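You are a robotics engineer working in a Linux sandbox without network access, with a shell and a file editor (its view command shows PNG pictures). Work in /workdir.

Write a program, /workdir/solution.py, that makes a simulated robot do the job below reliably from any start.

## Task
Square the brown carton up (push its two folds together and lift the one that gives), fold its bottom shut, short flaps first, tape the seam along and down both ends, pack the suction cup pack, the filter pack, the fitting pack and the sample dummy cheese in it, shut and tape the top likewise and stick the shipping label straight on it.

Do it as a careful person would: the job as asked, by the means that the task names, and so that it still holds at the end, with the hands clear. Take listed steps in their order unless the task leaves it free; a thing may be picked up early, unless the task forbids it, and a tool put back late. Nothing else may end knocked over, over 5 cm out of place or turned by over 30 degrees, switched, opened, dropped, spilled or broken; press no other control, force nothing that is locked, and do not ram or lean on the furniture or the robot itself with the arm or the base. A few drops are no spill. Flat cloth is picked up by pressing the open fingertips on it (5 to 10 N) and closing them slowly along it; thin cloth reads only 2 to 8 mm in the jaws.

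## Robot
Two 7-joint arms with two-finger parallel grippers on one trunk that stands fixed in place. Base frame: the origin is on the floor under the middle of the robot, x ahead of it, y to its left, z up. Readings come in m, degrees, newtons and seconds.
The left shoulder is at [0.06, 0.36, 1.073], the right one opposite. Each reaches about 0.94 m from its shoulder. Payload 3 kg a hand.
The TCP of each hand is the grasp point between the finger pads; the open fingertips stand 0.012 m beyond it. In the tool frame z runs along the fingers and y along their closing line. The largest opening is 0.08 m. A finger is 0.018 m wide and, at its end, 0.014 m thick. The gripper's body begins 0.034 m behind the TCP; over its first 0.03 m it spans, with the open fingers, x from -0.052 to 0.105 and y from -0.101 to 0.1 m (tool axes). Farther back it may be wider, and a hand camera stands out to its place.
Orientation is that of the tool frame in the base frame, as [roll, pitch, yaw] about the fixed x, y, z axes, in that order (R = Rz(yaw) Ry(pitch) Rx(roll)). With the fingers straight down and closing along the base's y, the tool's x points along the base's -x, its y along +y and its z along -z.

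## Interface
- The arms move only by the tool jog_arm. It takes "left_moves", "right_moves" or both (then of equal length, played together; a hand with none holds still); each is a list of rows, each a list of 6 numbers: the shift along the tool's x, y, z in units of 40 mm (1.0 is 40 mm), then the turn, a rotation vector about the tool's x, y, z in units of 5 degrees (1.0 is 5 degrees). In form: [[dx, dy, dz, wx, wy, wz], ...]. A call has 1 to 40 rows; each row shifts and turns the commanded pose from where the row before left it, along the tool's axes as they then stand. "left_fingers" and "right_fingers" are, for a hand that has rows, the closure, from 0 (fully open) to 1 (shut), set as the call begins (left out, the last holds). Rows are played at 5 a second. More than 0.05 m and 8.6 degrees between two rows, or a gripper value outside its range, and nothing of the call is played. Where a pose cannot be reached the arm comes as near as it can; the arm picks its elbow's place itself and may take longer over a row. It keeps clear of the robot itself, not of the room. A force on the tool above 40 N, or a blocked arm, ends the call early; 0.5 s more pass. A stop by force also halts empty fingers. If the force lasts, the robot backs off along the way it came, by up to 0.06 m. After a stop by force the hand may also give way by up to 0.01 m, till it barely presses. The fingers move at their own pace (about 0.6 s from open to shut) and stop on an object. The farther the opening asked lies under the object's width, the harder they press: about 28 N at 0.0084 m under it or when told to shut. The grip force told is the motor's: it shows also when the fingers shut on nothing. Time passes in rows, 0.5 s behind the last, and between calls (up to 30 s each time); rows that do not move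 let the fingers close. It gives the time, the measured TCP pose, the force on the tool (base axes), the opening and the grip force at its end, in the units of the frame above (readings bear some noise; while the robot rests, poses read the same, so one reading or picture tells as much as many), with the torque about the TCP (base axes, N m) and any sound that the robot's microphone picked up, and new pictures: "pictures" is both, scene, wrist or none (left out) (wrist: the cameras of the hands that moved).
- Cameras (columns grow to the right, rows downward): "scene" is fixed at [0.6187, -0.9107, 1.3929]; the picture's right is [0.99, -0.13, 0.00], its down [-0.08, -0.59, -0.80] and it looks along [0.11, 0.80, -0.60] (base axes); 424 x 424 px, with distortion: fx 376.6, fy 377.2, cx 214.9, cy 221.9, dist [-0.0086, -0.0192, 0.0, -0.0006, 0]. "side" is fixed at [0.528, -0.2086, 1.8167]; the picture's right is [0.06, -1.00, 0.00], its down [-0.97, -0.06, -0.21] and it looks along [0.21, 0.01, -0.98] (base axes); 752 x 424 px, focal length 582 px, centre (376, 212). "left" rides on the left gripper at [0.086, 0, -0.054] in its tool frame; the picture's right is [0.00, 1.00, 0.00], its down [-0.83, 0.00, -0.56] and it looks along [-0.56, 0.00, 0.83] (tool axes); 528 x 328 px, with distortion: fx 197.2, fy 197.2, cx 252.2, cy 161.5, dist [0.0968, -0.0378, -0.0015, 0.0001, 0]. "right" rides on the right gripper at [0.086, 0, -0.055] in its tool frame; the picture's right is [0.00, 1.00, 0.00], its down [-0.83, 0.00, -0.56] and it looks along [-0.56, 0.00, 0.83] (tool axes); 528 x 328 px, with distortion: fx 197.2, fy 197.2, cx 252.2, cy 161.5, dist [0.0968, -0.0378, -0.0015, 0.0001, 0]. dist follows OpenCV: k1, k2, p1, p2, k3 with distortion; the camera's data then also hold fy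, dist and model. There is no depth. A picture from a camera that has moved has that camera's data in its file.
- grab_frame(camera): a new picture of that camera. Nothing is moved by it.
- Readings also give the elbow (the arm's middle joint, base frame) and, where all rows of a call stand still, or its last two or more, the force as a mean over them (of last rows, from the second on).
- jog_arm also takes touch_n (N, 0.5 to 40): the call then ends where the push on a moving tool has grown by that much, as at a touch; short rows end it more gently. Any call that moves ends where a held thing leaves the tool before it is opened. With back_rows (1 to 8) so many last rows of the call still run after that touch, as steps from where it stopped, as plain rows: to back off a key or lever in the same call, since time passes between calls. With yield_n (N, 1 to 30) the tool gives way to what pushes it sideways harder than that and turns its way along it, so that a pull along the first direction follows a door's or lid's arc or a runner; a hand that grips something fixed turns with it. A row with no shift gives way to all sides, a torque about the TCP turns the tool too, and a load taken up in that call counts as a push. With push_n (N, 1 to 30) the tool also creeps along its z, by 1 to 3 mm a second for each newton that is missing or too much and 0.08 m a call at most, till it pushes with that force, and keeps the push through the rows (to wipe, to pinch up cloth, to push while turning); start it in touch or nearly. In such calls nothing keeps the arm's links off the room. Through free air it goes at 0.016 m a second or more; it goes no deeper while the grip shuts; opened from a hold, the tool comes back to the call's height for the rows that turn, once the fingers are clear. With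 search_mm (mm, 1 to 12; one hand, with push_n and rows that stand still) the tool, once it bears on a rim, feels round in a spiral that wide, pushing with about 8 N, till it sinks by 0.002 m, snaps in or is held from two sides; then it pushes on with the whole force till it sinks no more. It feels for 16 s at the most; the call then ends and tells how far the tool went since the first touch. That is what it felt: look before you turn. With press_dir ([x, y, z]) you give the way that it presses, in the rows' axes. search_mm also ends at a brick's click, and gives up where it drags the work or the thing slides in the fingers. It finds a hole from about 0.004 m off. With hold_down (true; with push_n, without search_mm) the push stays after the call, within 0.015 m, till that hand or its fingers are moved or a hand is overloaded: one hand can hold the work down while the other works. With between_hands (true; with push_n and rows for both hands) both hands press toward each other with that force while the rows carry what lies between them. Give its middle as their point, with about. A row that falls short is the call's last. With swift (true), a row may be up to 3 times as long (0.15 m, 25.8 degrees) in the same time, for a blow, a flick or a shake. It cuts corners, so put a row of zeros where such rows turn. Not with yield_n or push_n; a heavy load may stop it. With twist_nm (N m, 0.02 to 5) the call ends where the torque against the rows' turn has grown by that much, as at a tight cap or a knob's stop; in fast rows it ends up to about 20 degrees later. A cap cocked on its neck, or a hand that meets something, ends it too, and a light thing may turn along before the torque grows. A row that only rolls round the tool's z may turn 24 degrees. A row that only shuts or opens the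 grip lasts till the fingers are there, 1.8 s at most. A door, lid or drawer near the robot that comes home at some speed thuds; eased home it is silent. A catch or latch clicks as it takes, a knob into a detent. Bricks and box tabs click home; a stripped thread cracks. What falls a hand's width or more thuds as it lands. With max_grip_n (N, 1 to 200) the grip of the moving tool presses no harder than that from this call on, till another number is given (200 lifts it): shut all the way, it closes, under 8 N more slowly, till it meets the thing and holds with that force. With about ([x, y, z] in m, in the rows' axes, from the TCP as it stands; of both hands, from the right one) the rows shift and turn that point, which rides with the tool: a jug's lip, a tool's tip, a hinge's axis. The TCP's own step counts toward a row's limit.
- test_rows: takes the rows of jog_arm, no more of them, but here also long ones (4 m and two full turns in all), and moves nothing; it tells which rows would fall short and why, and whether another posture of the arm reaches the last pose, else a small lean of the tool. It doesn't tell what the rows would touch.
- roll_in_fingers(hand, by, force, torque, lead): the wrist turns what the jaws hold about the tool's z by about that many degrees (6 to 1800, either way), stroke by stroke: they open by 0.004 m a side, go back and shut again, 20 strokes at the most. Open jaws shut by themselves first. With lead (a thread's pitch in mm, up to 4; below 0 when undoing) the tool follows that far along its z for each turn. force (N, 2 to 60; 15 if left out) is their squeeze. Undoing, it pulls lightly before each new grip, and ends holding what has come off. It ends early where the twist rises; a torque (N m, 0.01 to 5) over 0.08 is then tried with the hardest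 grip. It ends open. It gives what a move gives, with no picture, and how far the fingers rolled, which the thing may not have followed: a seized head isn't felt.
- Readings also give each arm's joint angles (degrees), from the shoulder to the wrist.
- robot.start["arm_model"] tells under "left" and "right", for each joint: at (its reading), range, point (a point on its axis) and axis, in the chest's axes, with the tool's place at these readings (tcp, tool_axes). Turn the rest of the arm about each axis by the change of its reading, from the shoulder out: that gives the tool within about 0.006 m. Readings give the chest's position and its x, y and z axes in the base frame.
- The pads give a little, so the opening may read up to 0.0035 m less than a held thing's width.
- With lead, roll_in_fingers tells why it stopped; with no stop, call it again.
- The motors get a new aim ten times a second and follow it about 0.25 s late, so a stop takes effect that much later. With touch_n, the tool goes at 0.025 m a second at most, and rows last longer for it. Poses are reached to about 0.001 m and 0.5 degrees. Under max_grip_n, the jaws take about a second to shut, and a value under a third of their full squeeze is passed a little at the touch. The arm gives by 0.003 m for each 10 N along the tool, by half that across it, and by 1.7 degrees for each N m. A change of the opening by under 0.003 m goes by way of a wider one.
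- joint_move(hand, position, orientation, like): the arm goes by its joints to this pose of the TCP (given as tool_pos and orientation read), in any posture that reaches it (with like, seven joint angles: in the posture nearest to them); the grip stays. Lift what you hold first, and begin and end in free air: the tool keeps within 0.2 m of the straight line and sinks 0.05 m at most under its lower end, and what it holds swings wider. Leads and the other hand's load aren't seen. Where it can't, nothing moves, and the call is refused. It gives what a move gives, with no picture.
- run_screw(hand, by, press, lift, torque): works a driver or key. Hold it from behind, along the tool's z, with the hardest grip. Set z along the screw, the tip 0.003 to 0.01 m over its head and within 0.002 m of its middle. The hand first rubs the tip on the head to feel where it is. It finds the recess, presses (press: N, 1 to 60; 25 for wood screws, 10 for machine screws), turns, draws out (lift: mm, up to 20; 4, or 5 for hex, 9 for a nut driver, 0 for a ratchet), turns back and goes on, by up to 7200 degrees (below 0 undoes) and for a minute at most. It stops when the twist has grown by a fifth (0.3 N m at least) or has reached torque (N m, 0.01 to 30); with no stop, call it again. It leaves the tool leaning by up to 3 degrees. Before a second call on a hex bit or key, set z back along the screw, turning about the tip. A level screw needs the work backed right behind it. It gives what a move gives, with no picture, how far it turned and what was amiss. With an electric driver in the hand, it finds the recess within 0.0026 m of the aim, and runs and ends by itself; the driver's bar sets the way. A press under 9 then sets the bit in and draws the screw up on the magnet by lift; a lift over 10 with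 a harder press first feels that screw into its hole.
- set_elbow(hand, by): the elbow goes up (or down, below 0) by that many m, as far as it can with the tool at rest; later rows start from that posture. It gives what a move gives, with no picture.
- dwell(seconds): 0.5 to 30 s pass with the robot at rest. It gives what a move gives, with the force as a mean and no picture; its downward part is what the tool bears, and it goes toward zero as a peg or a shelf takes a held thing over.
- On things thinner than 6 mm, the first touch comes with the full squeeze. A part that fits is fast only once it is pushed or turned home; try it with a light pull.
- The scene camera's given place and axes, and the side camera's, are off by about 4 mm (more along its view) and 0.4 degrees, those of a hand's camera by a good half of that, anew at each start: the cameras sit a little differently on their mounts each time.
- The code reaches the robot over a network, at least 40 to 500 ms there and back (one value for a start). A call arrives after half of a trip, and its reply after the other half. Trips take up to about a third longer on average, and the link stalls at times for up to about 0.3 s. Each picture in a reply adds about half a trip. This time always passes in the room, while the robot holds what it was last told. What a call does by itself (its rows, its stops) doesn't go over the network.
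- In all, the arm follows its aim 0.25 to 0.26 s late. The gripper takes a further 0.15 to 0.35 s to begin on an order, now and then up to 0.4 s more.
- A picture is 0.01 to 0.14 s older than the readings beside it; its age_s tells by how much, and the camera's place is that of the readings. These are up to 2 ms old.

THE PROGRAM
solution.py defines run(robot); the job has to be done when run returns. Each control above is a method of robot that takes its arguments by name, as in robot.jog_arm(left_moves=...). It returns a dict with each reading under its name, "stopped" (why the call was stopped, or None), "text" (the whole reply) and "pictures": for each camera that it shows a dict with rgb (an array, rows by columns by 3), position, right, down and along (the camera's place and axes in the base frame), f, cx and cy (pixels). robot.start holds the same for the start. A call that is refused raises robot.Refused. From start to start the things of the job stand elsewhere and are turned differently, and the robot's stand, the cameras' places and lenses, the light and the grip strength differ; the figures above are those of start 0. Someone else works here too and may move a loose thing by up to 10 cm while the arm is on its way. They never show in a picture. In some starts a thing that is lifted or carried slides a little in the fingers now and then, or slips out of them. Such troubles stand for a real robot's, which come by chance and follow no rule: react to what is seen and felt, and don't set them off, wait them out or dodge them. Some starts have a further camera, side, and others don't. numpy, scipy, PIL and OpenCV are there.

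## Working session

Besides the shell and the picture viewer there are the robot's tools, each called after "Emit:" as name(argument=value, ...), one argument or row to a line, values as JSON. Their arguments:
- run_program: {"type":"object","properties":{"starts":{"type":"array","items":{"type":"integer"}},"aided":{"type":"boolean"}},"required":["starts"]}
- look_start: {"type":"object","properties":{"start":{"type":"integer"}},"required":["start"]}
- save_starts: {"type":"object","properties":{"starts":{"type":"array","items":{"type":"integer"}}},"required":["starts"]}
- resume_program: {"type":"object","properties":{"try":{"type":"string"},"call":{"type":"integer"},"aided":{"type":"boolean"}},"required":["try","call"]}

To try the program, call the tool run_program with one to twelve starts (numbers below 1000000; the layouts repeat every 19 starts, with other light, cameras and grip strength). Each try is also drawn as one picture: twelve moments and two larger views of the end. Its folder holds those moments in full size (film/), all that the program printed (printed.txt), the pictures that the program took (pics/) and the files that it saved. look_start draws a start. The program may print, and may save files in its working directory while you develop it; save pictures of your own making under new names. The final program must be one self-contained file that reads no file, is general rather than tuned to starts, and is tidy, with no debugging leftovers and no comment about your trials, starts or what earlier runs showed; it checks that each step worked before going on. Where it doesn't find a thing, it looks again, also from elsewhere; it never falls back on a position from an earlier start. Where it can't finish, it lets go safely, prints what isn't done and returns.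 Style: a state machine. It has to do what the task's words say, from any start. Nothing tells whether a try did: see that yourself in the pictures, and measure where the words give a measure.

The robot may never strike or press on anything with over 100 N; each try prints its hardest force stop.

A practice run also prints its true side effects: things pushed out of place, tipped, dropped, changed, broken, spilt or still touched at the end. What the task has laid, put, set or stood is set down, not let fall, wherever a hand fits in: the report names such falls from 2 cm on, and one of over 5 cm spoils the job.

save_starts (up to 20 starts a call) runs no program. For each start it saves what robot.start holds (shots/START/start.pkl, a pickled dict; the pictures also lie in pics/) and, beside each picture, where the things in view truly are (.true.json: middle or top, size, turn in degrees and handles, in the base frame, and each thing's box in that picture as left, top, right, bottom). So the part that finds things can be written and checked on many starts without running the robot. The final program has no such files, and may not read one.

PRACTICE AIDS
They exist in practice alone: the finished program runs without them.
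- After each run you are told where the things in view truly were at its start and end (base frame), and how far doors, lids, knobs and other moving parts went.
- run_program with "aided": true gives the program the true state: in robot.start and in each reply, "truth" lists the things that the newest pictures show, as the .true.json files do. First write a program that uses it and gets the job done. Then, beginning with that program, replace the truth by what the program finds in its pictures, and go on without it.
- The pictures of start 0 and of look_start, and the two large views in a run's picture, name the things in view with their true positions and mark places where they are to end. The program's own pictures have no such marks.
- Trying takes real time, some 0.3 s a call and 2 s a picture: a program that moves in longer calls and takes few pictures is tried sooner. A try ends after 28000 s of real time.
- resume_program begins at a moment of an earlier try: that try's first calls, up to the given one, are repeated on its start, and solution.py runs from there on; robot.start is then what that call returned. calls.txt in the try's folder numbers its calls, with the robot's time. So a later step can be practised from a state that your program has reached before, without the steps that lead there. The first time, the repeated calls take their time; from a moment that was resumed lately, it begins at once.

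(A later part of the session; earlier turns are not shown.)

```bash
cd /workdir; for s in 053_start61 053_start77 053_start74 053_start81 052_start61 052_start75; do echo "== $s"; grep -E -A1 "roll_on_end|cut_tape:|  roller " runs/$s/log.txt | grep -E "roll_on_end|rollerplace|cut_tape:|  roller " | sed -e 's/ q\[[^]]*\]//g' -e 's/ t=[0-9]*//' | tr '\n' ' ' | sed -e 's/ *rollerplace/ @/g' -e 's/# /\n/g' | cut -c1-150 | head -14; echo; done; grep -n "roll_on_end" runs/053_start61/log.txt | head -2; sed -n 102,104p runs/053_start61/calls.txt | cut -c1-700
```

```text
== 053_start61
    roller -0.0075 tilt 41.0 88     roller -0.0005 tilt 38.94393135718604 90 
102 roll_on_end:1674 R[0.831 -0.211 1.074] F[3 -0 -4] w0.0220 @ 0.1205 -0.0487 
103 roll_on_end:1676 R[0.827 -0.211 1.116] F[3 -0 -4] w0.0222 @ 0.1169 -0.0066 
120 cut_tape:1723 R[0.415 -0.214 1.050] F[0 1 -4] w0.0218 
122 roll_on_end:1674 R[0.430 -0.214 1.050] F[-3 -0 -3] w0.0224 @ -0.1143 -0.0125 
123 roll_on_end:1676 R[0.437 -0.214 1.014] F[-3 0 -4] w0.0234 @ -0.1081 -0.0484 
124 cut_tape:1732 R[0.454 -0.214 1.029] F[-1 0 -5] w0.0234 @ -0.1073 -0.0482 
125 cut_tape:1732 R[0.466 -0.214 1.038] F[-3 -0 -2] w0.0234 >>heard: snap 
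126 cut_tape:1733 R[0.438 -0.213 1.038] F[-1 0 -4] w0.0234 
127 cut_tape:1741 L[0.695 0.004 1.038] F[0 1 -1] w0.0562 R[0.493 -0.213 1.173] F[-0 0 -4] w0.0223     roller -0.0015 tilt 41.0 89 
162 roll_on_end:1674 R[0.831 -0.185 1.075] F[4 1 -4] w0.0222 @ 0.1217 -0.0475 
163 roll_on_end:1676 R[0.827 -0.185 1.116] F[4 0 -3] w0.0221 @ 0.1183 -0.0068 
180 cut_tape:1723 R[0.414 -0.186 1.049] F[0 -1 -5] w0.0221 
182 roll_on_end:1674 R[0.431 -0.185 1.049] F[-3 0 -3] w0.0223 @ -0.1151 -0.0134 

== 053_start77
    roller 0.0055 tilt 41.0 91     roller -0.0005 tilt 42.5077836713969 90 
137 roll_on_end:1674 R[0.826 -0.207 1.073] F[4 -0 -5] w0.0220 @ 0.1201 -0.0499 
138 roll_on_end:1676 R[0.824 -0.206 1.117] F[4 -0 -5] w0.0221 >>heard: rip @ 0.1181 -0.0067 
155 cut_tape:1723 R[0.411 -0.206 1.050] F[-0 -0 -4] w0.0219 
157 roll_on_end:1674 R[0.424 -0.207 1.050] F[-5 1 -2] w0.0223 @ -0.1170 -0.0125 
158 roll_on_end:1676 R[0.429 -0.207 1.014] F[-4 1 -3] w0.0225 >>heard: rip, rip @ -0.1131 -0.0490 
159 cut_tape:1732 R[0.444 -0.207 1.028] F[-2 -0 -4] w0.0225 @ -0.1129 -0.0481 
160 cut_tape:1732 R[0.456 -0.207 1.038] F[-2 0 -4] w0.0225 @ -0.1125 -0.0474 
161 cut_tape:1732 R[0.464 -0.207 1.045] F[-1 -0 -4] w0.0225 >>heard: snap 
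162 cut_tape:1733 R[0.434 -0.206 1.045] F[0 0 -3] w0.0225 
163 cut_tape:1741 L[0.692 0.005 1.041] F[-0 0 -1] w0.0565 R[0.490 -0.206 1.175] F[1 -1 -4] w0.0224     roller -0.0085 tilt 41.0 88     roller 0.0005 t
200 roll_on_end:1674 R[0.827 -0.227 1.075] F[4 0 -4] w0.0219 @ 0.1199 -0.0485 
201 roll_on_end:1676 R[0.824 -0.226 1.116] F[4 1 -4] w0.0219 @ 0.1175 -0.0073 
218 cut_tape:1723 R[0.412 -0.228 1.052] F[-0 1 -5] w0.0220 

== 053_start74
    roller 0.010499999999999999 tilt 41.0 92     roller -0.0005 tilt 43.87849609993954 90 
116 roll_on_end:1674 R[0.827 -0.204 1.075] F[4 1 -4] w0.0220 @ 0.1187 -0.0480 
117 roll_on_end:1676 R[0.823 -0.204 1.116] F[4 0 -5] w0.0221 @ 0.1155 -0.0072 
134 cut_tape:1723 R[0.409 -0.213 1.052] F[-0 -0 -4] w0.0219 
136 roll_on_end:1674 R[0.424 -0.213 1.052] F[-4 -2 -3] w0.0220 >>heard: rip @ -0.1147 -0.0123 
137 roll_on_end:1676 R[0.430 -0.212 1.017] F[-4 0 -3] w0.0230 >>heard: rip @ -0.1092 -0.0472 
138 cut_tape:1732 R[0.447 -0.212 1.031] F[-2 -0 -4] w0.0230 @ -0.1087 -0.0475 
139 cut_tape:1732 R[0.459 -0.212 1.041] F[-1 0 -3] w0.0230 @ -0.1081 -0.0473 
140 cut_tape:1732 R[0.467 -0.211 1.048] F[-1 0 -3] w0.0230 >>heard: snap 
141 cut_tape:1733 R[0.438 -0.213 1.047] F[-0 -1 -4] w0.0230 
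142 cut_tape:1741 L[0.684 0.008 1.041] F[0 -0 -0] w0.0560 R[0.489 -0.210 1.181] F[1 0 -4] w0.0223     roller 0.0055 tilt 41.0 92     roller 0.0005 til
179 roll_on_end:1674 R[0.829 -0.225 1.076] F[3 -0 -5] w0.0221 @ 0.1209 -0.0470 
180 roll_on_end:1676 R[0.825 -0.226 1.116] F[4 -1 -5] w0.0223 @ 0.1179 -0.0067 
197 cut_tape:1723 R[0.413 -0.237 1.051] F[-1 -0 -4] w0.0220 

== 053_start81
    roller -0.0625 tilt 41.0 72     roller -0.006500000000000001 tilt 23.866094643217007 88     roller 0.0005 tilt 22.084168486111576 90 
133 roll_on_end:1674 R[0.826 -0.201 1.075] F[5 -1 -4] w0.0224 @ 0.1198 -0.0477 
134 roll_on_end:1676 R[0.823 -0.202 1.116] F[3 0 -5] w0.0224 >>heard: rip, rip @ 0.1182 -0.0066 
151 cut_tape:1723 R[0.412 -0.204 1.051] F[0 0 -4] w0.0224 
153 roll_on_end:1674 R[0.424 -0.204 1.051] F[-5 -0 -3] w0.0224 @ -0.1211 -0.0145 
154 roll_on_end:1676 R[0.425 -0.204 1.017] F[-5 1 -4] w0.0224 >>heard: rip, rip @ -0.1200 -0.0483 
155 cut_tape:1732 R[0.440 -0.204 1.032] F[-2 0 -3] w0.0221 @ -0.1197 -0.0457 
156 cut_tape:1732 R[0.452 -0.204 1.041] F[-1 -0 -5] w0.0221 @ -0.1200 -0.0463 
157 cut_tape:1732 R[0.460 -0.204 1.047] F[-2 1 -3] w0.0221 >>heard: snap 
158 cut_tape:1733 R[0.430 -0.204 1.048] F[0 -0 -4] w0.0221 
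159 cut_tape:1741 L[0.692 0.012 1.040] F[0 0 -1] w0.0560 R[0.491 -0.203 1.175] F[-0 0 -3] w0.0218     roller -0.0625 tilt 41.0 72     roller -0.0085 t
348 roll_on_end:1674 R[0.828 -0.216 1.005] F[3 1 -5] w0.0218 >>heard: rip @ 0.1196 -0.0435 
349 roll_on_end:1676 R[0.826 -0.215 1.041] F[4 -0 -5] w0.0218 >>heard: rip, rip @ 0.1189 -0.0077 
366 cut_tape:1723 R[0.413 -0.206 0.978] F[0 -0 -3] w0.0219 

== 052_start61
    roller 0.006500000000000001 tilt 41.0 91     roller -0.0005 tilt 42.78192615710543 89 
116 roll_on_end:1590 R[0.798 -0.211 1.077] F[3 -0 -4] w0.0220 @ 0.1191 -0.0457 
117 roll_on_end:1592 R[0.795 -0.212 1.116] F[4 -0 -4] w0.0222 >>heard: rip @ 0.1161 -0.0066 
134 cut_tape:1639 R[0.410 -0.214 1.049] F[0 -0 -4] w0.0219 
136 roll_on_end:1590 R[0.429 -0.214 1.050] F[-4 -0 -1] w0.0222 >>heard: rip, rip @ -0.1141 -0.0141 
137 roll_on_end:1592 R[0.433 -0.213 1.015] F[-3 -0 -3] w0.0229 >>heard: rip @ -0.1100 -0.0486 
138 cut_tape:1649 R[0.449 -0.213 1.030] F[-2 -0 -4] w0.0229 @ -0.1091 -0.0473 
139 cut_tape:1649 R[0.461 -0.213 1.039] F[-2 -0 -4] w0.0229 >>heard: snap 
140 cut_tape:1650 R[0.432 -0.214 1.039] F[0 -0 -4] w0.0229 
141 cut_tape:1658 L[0.689 -0.001 1.041] F[0 0 1] w0.0563 R[0.488 -0.215 1.175] F[0 1 -4] w0.0220     roller -0.0015 tilt 41.0 89 
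176 roll_on_end:1590 R[0.798 -0.236 1.078] F[4 0 -5] w0.0221 @ 0.1191 -0.0443 
177 roll_on_end:1592 R[0.795 -0.235 1.115] F[4 0 -4] w0.0219 @ 0.1170 -0.0075 
194 cut_tape:1639 R[0.414 -0.239 1.050] F[-1 0 -4] w0.0221 
196 roll_on_end:1590 R[0.431 -0.239 1.049] F[-3 -0 -2] w0.0224 @ -0.1147 -0.0134 

== 052_start75
    roller -0.0625 tilt 41.0 72     roller -0.009500000000000001 tilt 23.866094643217007 88     roller -0.0005 tilt 21.26174102898599 91 
118 roll_on_end:1590 R[0.795 -0.211 1.076] F[4 -0 -5] w0.0221 @ 0.1197 -0.0466 
119 roll_on_end:1592 R[0.793 -0.211 1.116] F[5 0 -4] w0.0221 >>heard: rip, rip @ 0.1185 -0.0066 
136 cut_tape:1639 R[0.412 -0.211 1.049] F[-0 1 -5] w0.0221 
138 roll_on_end:1590 R[0.425 -0.211 1.049] F[-5 0 -3] w0.0221 @ -0.1210 -0.0159 
139 roll_on_end:1592 R[0.426 -0.212 1.018] F[-6 1 -2] w0.0221 >>heard: rip, rip @ -0.1196 -0.0471 
140 cut_tape:1649 R[0.440 -0.211 1.033] F[-1 0 -4] w0.0221 @ -0.1201 -0.0445 
141 cut_tape:1649 R[0.452 -0.211 1.042] F[-1 -0 -3] w0.0221 @ -0.1200 -0.0445 
142 cut_tape:1649 R[0.460 -0.211 1.047] F[-1 0 -4] w0.0221 @ -0.1202 -0.0447 
143 cut_tape:1649 R[0.470 -0.211 1.053] F[-3 0 -4] w0.0221 >>heard: snap 
144 cut_tape:1650 R[0.440 -0.211 1.053] F[0 0 -4] w0.0221 
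145 cut_tape:1658 L[0.690 0.003 1.042] F[1 0 -1] w0.0559 R[0.489 -0.209 1.174] F[1 0 -5] w0.0221     roller -0.0625 tilt 41.0 72     roller -0.0095000
265 roll_on_end:1590 R[0.798 -0.212 1.006] F[4 0 -4] w0.0219 >>heard: rip @ 0.1193 -0.0433 
266 roll_on_end:1592 R[0.796 -0.213 1.041] F[4 -0 -4] w0.0219 >>heard: rip, rip @ 0.1187 -0.0080 

143:# 102 roll_on_end:1674 t=277 R[0.831 -0.211 1.074] F[3 -0 -4] w0.0220 q[-13 47 24 62 36 71 79]
145:# 103 roll_on_end:1676 t=281 R[0.827 -0.211 1.116] F[3 -0 -4] w0.0222 q[-13 45 24 59 35 74 82]
102 276.9 s jog_arm
103 280.9 s jog_arm
104 282.3 s jog_arm
```

```bash
cd /workdir; for s in 74 77 79 82 71 84 85; do echo "== $s"; grep -B3 -A0 "left the tool; the commanded pose is now the me\|STOP stopped in row" runs/053_start$s/log.txt | grep -v PRINT | sed -e 's/ q\[[^]]*\]//g' -e 's/; the commanded.*//' | cut -c1-170; done; grep -c "left the tool" runs/05[12]_start*/printed.txt | grep -v ":0"
```

```text
== 74
# 81 travel_down:1349 t=244 R[0.759 -0.562 0.800] F[1 -0 0] w0.0552
# 82 reach_in:1209 t=246 R[0.759 -0.561 0.768] F[0 -0 0] w0.0552
# 83 take_gun:1624 t=248 R[0.759 -0.561 0.768] F[1 -0 -0] w0.0220
# 84 take_gun:1627 t=252 R[0.760 -0.558 0.910] F[-0 0 0] w0.0000 STOP stopped in row 17 (right hand): the held thing left the tool
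== 77
# 107 travel_down:1349 t=283 R[0.753 -0.661 0.802] F[-0 -0 0] w0.0559
# 108 reach_in:1209 t=285 R[0.752 -0.663 0.770] F[0 -0 1] w0.0559
# 109 take_gun:1624 t=287 R[0.752 -0.663 0.769] F[0 1 0] w0.0217
# 110 take_gun:1627 t=291 R[0.753 -0.662 0.909] F[1 0 1] w0.0000 STOP stopped in row 17 (right hand): the held thing left the tool
--
# 120 take_gun:1624 t=309 R[0.698 -0.697 0.769] F[0 -0 3] w0.0220
# 121 take_gun:1627 t=313 R[0.698 -0.698 0.909] F[0 0 -4] w0.0220
STATE aim_gun call 121 t=313 02:49:53
# 122 aim_gun:1654 t=316 R[0.697 -0.696 1.091] F[2 0 3] w0.0000 STOP stopped in row 8 (right hand): the held thing left the tool
== 79
# 156 cut_tape:1733 t=396 R[0.435 -0.222 1.039] F[0 -1 -5] w0.0227
# 157 cut_tape:1741 t=398 L[0.681 0.004 1.039] F[-0 0 0] w0.0562 R[0.491 -0.220 1.173] F[0 0 -4] w0.0223
STATE return_gun call 157 t=398 02:52:05
# 158 return_gun:1754 t=402 R[0.691 -0.489 1.116] F[-0 -1 1] w0.0000 >>heard: thud STOP stopped in row 19 (right hand): the held thing left the tool
== 82
# 144 cut_tape:1733 t=370 R[0.416 -0.248 1.046] F[-0 0 -4] w0.0219
# 145 cut_tape:1741 t=373 L[0.678 -0.030 1.040] F[0 0 -0] w0.0561 R[0.475 -0.249 1.174] F[-0 0 -3] w0.0219
STATE return_gun call 145 t=373 02:52:00
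# 146 return_gun:1754 t=377 R[0.675 -0.455 1.166] F[2 -1 -1] w0.0001 >>heard: thud, thud STOP stopped in row 15 (right hand): the held thing left the tool
== 71
# 221 travel_down:1349 t=570 L[0.653 0.183 0.790] F[-1 1 -0] w0.0659
# 222 reach_in:1209 t=572 L[0.654 0.183 0.761] F[1 0 -0] w0.0659
# 223 pick:1343 t=573 L[0.654 0.183 0.761] F[-0 -0 1] w0.0437
# 224 pick:1345 t=575 L[0.654 0.182 0.820] F[-0 0 -1] w0.0002 STOP stopped in row 4 (left hand): the held thing left the tool
--
# 234 travel_down:1349 t=600 L[0.654 0.183 0.792] F[-0 -1 0] w0.0658
# 235 reach_in:1209 t=602 L[0.652 0.183 0.761] F[0 -0 -0] w0.0658
# 236 pick:1343 t=604 L[0.652 0.183 0.761] F[0 0 0] w0.0440
# 237 pick:1345 t=606 L[0.653 0.183 0.819] F[0 -0 -0] w0.0000 STOP stopped in row 4 (left hand): the held thing left the tool
== 84
# 243 travel_down:1349 t=646 L[0.778 0.193 0.790] F[1 -1 1] w0.0658
# 244 reach_in:1209 t=648 L[0.777 0.196 0.760] F[-0 0 -1] w0.0658
# 245 pick:1343 t=650 L[0.777 0.196 0.760] F[-1 1 0] w0.0437
# 246 pick:1345 t=652 L[0.777 0.195 0.819] F[-0 0 0] w0.0002 STOP stopped in row 4 (left hand): the held thing left the tool
== 85
# 152 travel_down:1349 t=399 L[0.605 0.222 0.799] F[-0 -0 1] w0.0680
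# 153 reach_in:1209 t=401 L[0.607 0.221 0.768] F[-0 -1 -1] w0.0680
# 154 pick:1343 t=403 L[0.607 0.221 0.768] F[-0 0 -0] w0.0449
# 155 pick:1345 t=405 L[0.606 0.221 0.827] F[1 1 0] w0.0000 STOP stopped in row 4 (left hand): the held thing left the tool
runs/051_start46/printed.txt:2
runs/051_start50/printed.txt:1
runs/051_start57/printed.txt:1
runs/052_start60/printed.txt:1
runs/052_start72/printed.txt:1
```

```bash
cd /workdir && ls && wc -l src/*
```

```text
__pycache__
build.py
camu.py
e0.py
e1.py
exp_square.py
k1.py
kin.py
l.sh
layouts.py
lg.sh
lib0.py
mont.py
pics
runs
shots
solution.py
src
src_bak_0200
src_bak_0300
src_bak_2330
start0
v
vt.py
    48 src/dev0.py
   109 src/dev1.py
   268 src/p1_arms.py
   125 src/p2_shot.py
   240 src/p3_find.py
    61 src/p4_box.py
   327 src/p5_plan.py
   941 src/p6_job.py
    23 src/t1.py
  2142 total
```

```bash
cd /workdir && cat src/p1_arms.py src/p4_box.py
```

```text
"""Squares up a flat carton, shuts and tapes its bottom, packs it, shuts and tapes its top and labels it.

The job is a state machine (class Job). Lengths are in metres, angles in degrees, forces in newtons,
and all places are in the base frame.
"""
import re
from collections import Counter
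from copy import copy
from functools import partial
from itertools import product
from typing import NamedTuple

import cv2
import numpy as np
from scipy.optimize import least_squares
from scipy.spatial.transform import Rotation

X, Y, Z = np.eye(3)
HANDS = ("left", "right")
SIDE = {"left": 1, "right": -1}
OTHER = {"left": "right", "right": "left"}
OPENING = 0.08
TIP = 0.012
LIFT = 0.06
LABEL_ASIDE = -0.03


class Setback(Exception):
    """A step did not work out."""


# ---------------------------------------------------------------- geometry

def sin(angle):
    return np.sin(np.radians(angle))


def cos(angle):
    return np.cos(np.radians(angle))


def norm(v):
    return float(np.linalg.norm(v))


def unit(v):
    return np.asarray(v, float) / norm(v)


def rot(axis, angle):
    return Rotation.from_rotvec(unit(axis) * np.radians(angle)).as_matrix()


def heading(angle):
    return np.array([cos(angle), sin(angle), 0.0])


def azimuth(v):
    return np.degrees(np.arctan2(v[..., 1], v[..., 0]))


def wrap(angle, period=360.0):
    return (angle + period / 2) % period - period / 2


def at_height(p, z):
    return np.array([p[0], p[1], z], float)


def frame(z, x_hint):
    """Tool axes with the fingers along z and the camera's side (x) as near to x_hint as can be."""
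    z = unit(z)
    x = unit(x_hint - z * (x_hint @ z))
    return np.column_stack([x, np.cross(z, x), z])


class Pose(NamedTuple):
    """A TCP's place and its tool axes (as columns), or a stack of them."""
    p: np.ndarray
    R: np.ndarray

    def shifted(self, d):
        return Pose(self.p + d, self.R)

    def up(self, h):
        return self.shifted(h * Z)

    def at_height(self, z):
        return Pose(at_height(self.p, z), self.R)

    def turned(self, R, about):
        return Pose(about + R @ (self.p - about), R @ self.R)

    @property
    def tip(self):
        return self.p + TIP * self.R[:, 2]


def stack(poses):
    return Pose(np.array([pose.p for pose in poses]), np.array([pose.R for pose in poses]))


def pointing(tip, way, dip):
    """Fingertips at tip, pointing along the level direction way and dipped, the camera behind or below."""
    z = way * cos(dip) - Z * sin(dip)
    return Pose(tip - TIP * z, frame(z, -way * sin(dip) - Z * cos(dip)))


# ---------------------------------------------------------------- arms

class Arms:
    """Moves the two arms along lists of poses and keeps their newest readings."""

    STRETCH, WRIST_OFFSET, HAND_LENGTH = 0.712, 0.088, 0.21
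    ROLL_RANGE = (-209.0, 119.0)

    def __init__(self, robot):
        self.robot = robot
        self.reply = robot.start
        self.heard = []
        chest = np.array(robot.start["chest position"])
        self.shoulder = {h: chest + np.array([0.06, 0.36 * SIDE[h], 0.0]) for h in HANDS}
        self.aim = {h: self.pose(h) for h in HANDS}

    def pose(self, hand):
        R = Rotation.from_euler("xyz", self.reply[hand + "_orientation"], degrees=True).as_matrix()
        return Pose(np.array(self.reply[hand + "_tool_pos"], float), R)

    def force(self, hand):
        return np.array(self.reply[hand + "_contact_force"], float)

    def width(self, hand):
        return self.reply[hand + "_grip_width"]

    def joints(self, hand):
        return np.array(self.reply[hand + "_joint angles"], float)

    def slack(self, hand, pose):
        """How much farther the arm could stretch in this pose."""
        z = pose.R[..., 2]
        d = pose.p - self.HAND_LENGTH * z - self.shoulder[hand]
        along = np.sum(d * z, axis=-1)
        return self.STRETCH - np.hypot(np.sqrt(np.sum(d * d, axis=-1) - along ** 2) - self.WRIST_OFFSET, along)

    def within_reach(self, hand, pose):
        """The pose, drawn in toward the shoulder if the arm would fall short of it."""
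        while self.slack(hand, pose) < 0.006:
            pose = pose.shifted(0.003 * unit(self.shoulder[hand] + 0.2 * pose.R[:, 2] - pose.p))
        return pose

    def _roll(self, hand, pose):
        """About the angle that the arm's last joint takes."""
        x, z = pose.R[..., 0], pose.R[..., 2]
        spin = azimuth(x + z * x[..., 2:] / (1 - z[..., 2:]))
        middle = np.mean(self.ROLL_RANGE)
        return middle + wrap(SIDE[hand] * (spin - 180 - azimuth(pose.p - self.shoulder[hand])) - middle)

    def roll_margin(self, hand, pose):
        roll = self._roll(hand, pose)
        return np.minimum(roll - self.ROLL_RANGE[0], self.ROLL_RANGE[1] - roll)

    @staticmethod
    def _lean(pose):
        """The rotation vector that takes fingers from straight down to this pose's direction."""
        axis = np.cross(-Z, pose.R[:, 2])
        return unit(axis) * np.arctan2(norm(axis), -pose.R[2, 2]) if norm(axis) > 1e-9 else np.zeros(3)

    def _between(self, hand, a, b, f):
        """A pose part of the way from a to b, turning the way round that the wrist allows."""
        p = a.p + (b.p - a.p) * f
        turn = Rotation.from_matrix(a.R.T @ b.R)
        if turn.magnitude() < 0.6:
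            return Pose(p, a.R @ Rotation.from_rotvec(turn.as_rotvec() * f).as_matrix())
        roll = (1 - f) * self._roll(hand, a) + f * self._roll(hand, b)
        spin = SIDE[hand] * roll + 180 + azimuth(p - self.shoulder[hand])
        lean = Rotation.from_rotvec((1 - f) * self._lean(a) + f * self._lean(b)).as_matrix()
        return Pose(p, lean @ frame(-Z, heading(spin)))

    def _rows_needed(self, hand, a, b, step, turn):
        axes = [self._between(hand, a, b, f).R for f in np.linspace(0, 1, 9)]
        angle = 8 * max(np.degrees(Rotation.from_matrix(r.T @ s).magnitude()) for r, s in zip(axes, axes[1:]))
        return max(1, int(np.ceil(max(norm(b.p - a.p) / step, angle / turn) - 0.02)))

    @staticmethod
    def _rows(start, poses):
        rows = []
        for a, b in zip([start] + poses, poses):
            turn = np.degrees(Rotation.from_matrix(a.R.T @ b.R).as_rotvec())
            rows.append([float(v) for v in (*(a.R.T @ (b.p - a.p) / 0.04), *(turn / 5))])
        return rows

    def _take(self, reply):
        self.reply = reply
        for line in reply["text"].splitlines():
            if line.startswith("heard:"):
                self.heard += [sound.strip() for sound in line[6:].split(",")]

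    def move(self, left=None, right=None, step=0.035, turn=7.5, lf=None, rf=None, spare=3, **options):
        """Moves through the given poses, both hands in step. True if a touch that was asked for ended it."""
        ways = {h: [w] if isinstance(w, Pose) else list(w) for h, w in zip(HANDS, (left, right)) if w is not None}
        paths = {h: [self.aim[h]] for h in ways}
        for i in range(max(len(w) for w in ways.values())):
            legs = {h: (paths[h][-1], w[min(i, len(w) - 1)]) for h, w in ways.items()}
            count = max(self._rows_needed(h, *leg, step, turn) for h, leg in legs.items())
            for h, leg in legs.items():
                paths[h] += [self._between(h, *leg, j / count) for j in range(1, count + 1)]
        for hand, closure in zip(HANDS, (lf, rf)):
            if closure is not None:
                options[hand + "_fingers"] = float(closure)
        for first in range(1, len(next(iter(paths.values()))), 40):
            part = {h: path[first:first + 40] for h, path in paths.items()}
            rows = {h + "_moves": self._rows(self.aim[h], poses) for h, poses in part.items()}
            self._take(self.robot.jog_arm(**rows, **options))
            stopped, short = self.reply["stopped"], "out of reach" in self.reply["text"]
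            for h, poses in part.items():
                adrift = stopped or short or "push_n" in options or norm(self.force(h)) < 2
                self.aim[h] = self.pose(h) if adrift else poses[-1]
            if stopped and "touch_n" in options and "as was asked" in stopped:
                return True
            if stopped:
                raise Setback(stopped)
            if short:
                rest = {h: path[first + self._nearly_reached(spare):] for h, path in paths.items()}
                return all(rest.values()) and self.move(**rest, step=step, turn=turn, spare=spare - 1, **options)
        return False

    def _nearly_reached(self, spare):
        """The number of the row that fell short, if it did so by so little that the move can go on."""
        misses = re.findall(r"row (\d+):.*?short by ([\d.]+) m and ([\d.]+) deg", self.reply["text"])
        if not spare or not misses or any(float(shift) > 0.008 or float(turn) > 4 for _, shift, turn in misses):
            raise Setback("a pose was out of reach")
        return max(int(row) for row, _, _ in misses)

    def go(self, hand, way, closure=None, **options):
        return self.move(**{hand: way, hand[0] + "f": closure}, **options)

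    def true_up(self, *hands):
        """Lets the next move start from the measured pose, which takes out what the arm was off by."""
        for hand in hands:
            self.aim[hand] = self.pose(hand)

    def grip(self, hand, closure, **options):
        self.go(hand, [self.aim[hand]] * 4, closure, **options)
        return self.width(hand)

    def press(self, hand, force, rows=8, toward=-Z, to=None, **options):
        """Presses with this force, standing still or moving on to the given poses."""
        way = [float(v) for v in self.aim[hand].R.T @ toward]
        self.go(hand, to or [self.aim[hand]] * rows, push_n=force, press_dir=way, **options)

    def wound(self, hand):
        q = self.joints(hand)
        return q[1] < 0 or abs(q[0]) > 55 or abs(q[2]) > 40 or abs(q[4]) > 100

    def swing_to(self, hand, pose):
        """Goes to a pose by the joints, into the posture with the elbow up and nothing wound."""
        first = -SIDE[hand] * azimuth(pose.p - self.shoulder[hand])
        like = [float(first), 25.0, 0.0, 95.0, 0.0, 55.0, float(self._roll(hand, pose))]
        orientation = Rotation.from_matrix(pose.R).as_euler("xyz", degrees=True)
        self._take(self.robot.joint_move(hand=hand, position=[float(v) for v in pose.p],
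                                         orientation=[float(v) for v in orientation], like=like))
        self.aim[hand] = self.pose(hand)
        if self.reply["stopped"]:
            raise Setback(self.reply["stopped"])

    def wait(self, seconds):
        self._take(self.robot.dwell(seconds=seconds))



# ---------------------------------------------------------------- finding the standing carton

class Edge(NamedTuple):
    """A pair of level edges of the carton: along its seam or not, how far off its middle, and above its rim."""
    lengthwise: bool
    offset: float
    height: float

    def points(self, yaw, skew):
        along, across = heading(yaw)[:2], heading(yaw + 90 + skew)[:2]
        run, aside = (0.098 * along, across) if self.lengthwise else (0.068 * across, along)
        return np.vstack([np.linspace(-1, 1, 15)[:, None] * run + side * self.offset * aside for side in (1, -1)])

    def contrast(self, shot, grid, yaw, skew):
        """How much each point of a level grid, raised to this edge's height, looks like such an edge."""
        view = cv2.GaussianBlur(np.log(shot.sample(shot.colour, grid + self.height * Z) + 8), (0, 0), 0.9)
        normal = heading(yaw + 90 if self.lengthwise else yaw + skew)
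        slope = sum(cv2.Sobel(view, cv2.CV_32F, *order) * float(part) for order, part in zip(((1, 0), (0, 1)), normal))
        slope = np.sqrt(np.mean(slope ** 2, axis=2)) / 8
        seen = cv2.erode(shot.sample(shot.seen, grid + self.height * Z), np.ones((7, 7), np.uint8))
        return slope / (slope + 0.03) * seen


# What shows of the carton from above, by the state of the flaps that are uppermost.
RIM_EDGES = (Edge(True, 0.0775, 0.001), Edge(False, 0.107, 0.0))
OUTLINES = {"up": (Edge(True, 0.0765, 0.076), Edge(False, 0.1065, 0.072)),
            "spread": (Edge(True, 0.075, 0.0), Edge(False, 0.1065, 0.072)),
            "folding": RIM_EDGES, "shut": (*RIM_EDGES, Edge(True, 0.0, 0.002)), "taped": RIM_EDGES}


def find_box(shot, box, skew, flaps, reach):
    """The carton within reach of where it was, and by how much it is out of square; the place holds the score."""
    edges, half = OUTLINES[flaps], round(0.17 + reach, 3)
    grid = level_grid(box.p, (half, half), 0.001)
    maps = [edge.contrast(shot, grid, box.yaw, skew) for edge in edges]
    best = 0.0, np.zeros(2), box.yaw, skew
    for span, step, turns, turn, blur in ((reach, 0.004, 3 + int(40 * reach), 2.5, 3.0), (0.005, 0.001, 3, 0.8, 1.8),
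                                          (0.0012, 0.0004, 3, 0.25, 1.5)):
        blurred = [cv2.GaussianBlur(image, (0, 0), blur) for image in maps]
        shifts = level_grid((*best[1], 0), (span, span), step).reshape(-1, 3)[:, :2]
        doubt = 0.08 * np.linalg.norm(shifts, axis=1) / reach
        steps, found = turn * np.arange(-turns, turns + 1), []
        for yaw in best[2] + steps:
            for shear in best[3] + 1.6 * steps if flaps == "up" else [skew]:
                cells = [(1000 * (shifts[:, None] + edge.points(yaw, shear) + half)).astype(np.float32) for edge in edges]
                score = np.mean([cv2.remap(image, cell, None, cv2.INTER_LINEAR).mean(axis=1)
                                 for image, cell in zip(blurred, cells)], axis=0)
                i = np.argmax(score - doubt)
                found.append((score[i] - doubt[i], shifts[i], yaw, shear, score[i]))
        best = max(found, key=lambda option: option[0])
    _, shift, yaw, shear, score = best
    return Place(box.p + (*shift, 0), float(yaw), float(score)), float(shear)


def tape_contrast(shot, box, stations):
    """How much deeper than the card beside it the seam's colour is at each of these places (along, up)."""
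    rgb = shot.sample(shot.colour, [[box.at(a, b, h) for b in np.linspace(-0.05, 0.05, 21)] for a, h in stations]) + 4
    depth = np.log(rgb[..., 0] / rgb[..., 2])
    return depth[:, 8:13].mean(axis=1) - depth[:, [0, 1, 2, -3, -2, -1]].mean(axis=1)
```

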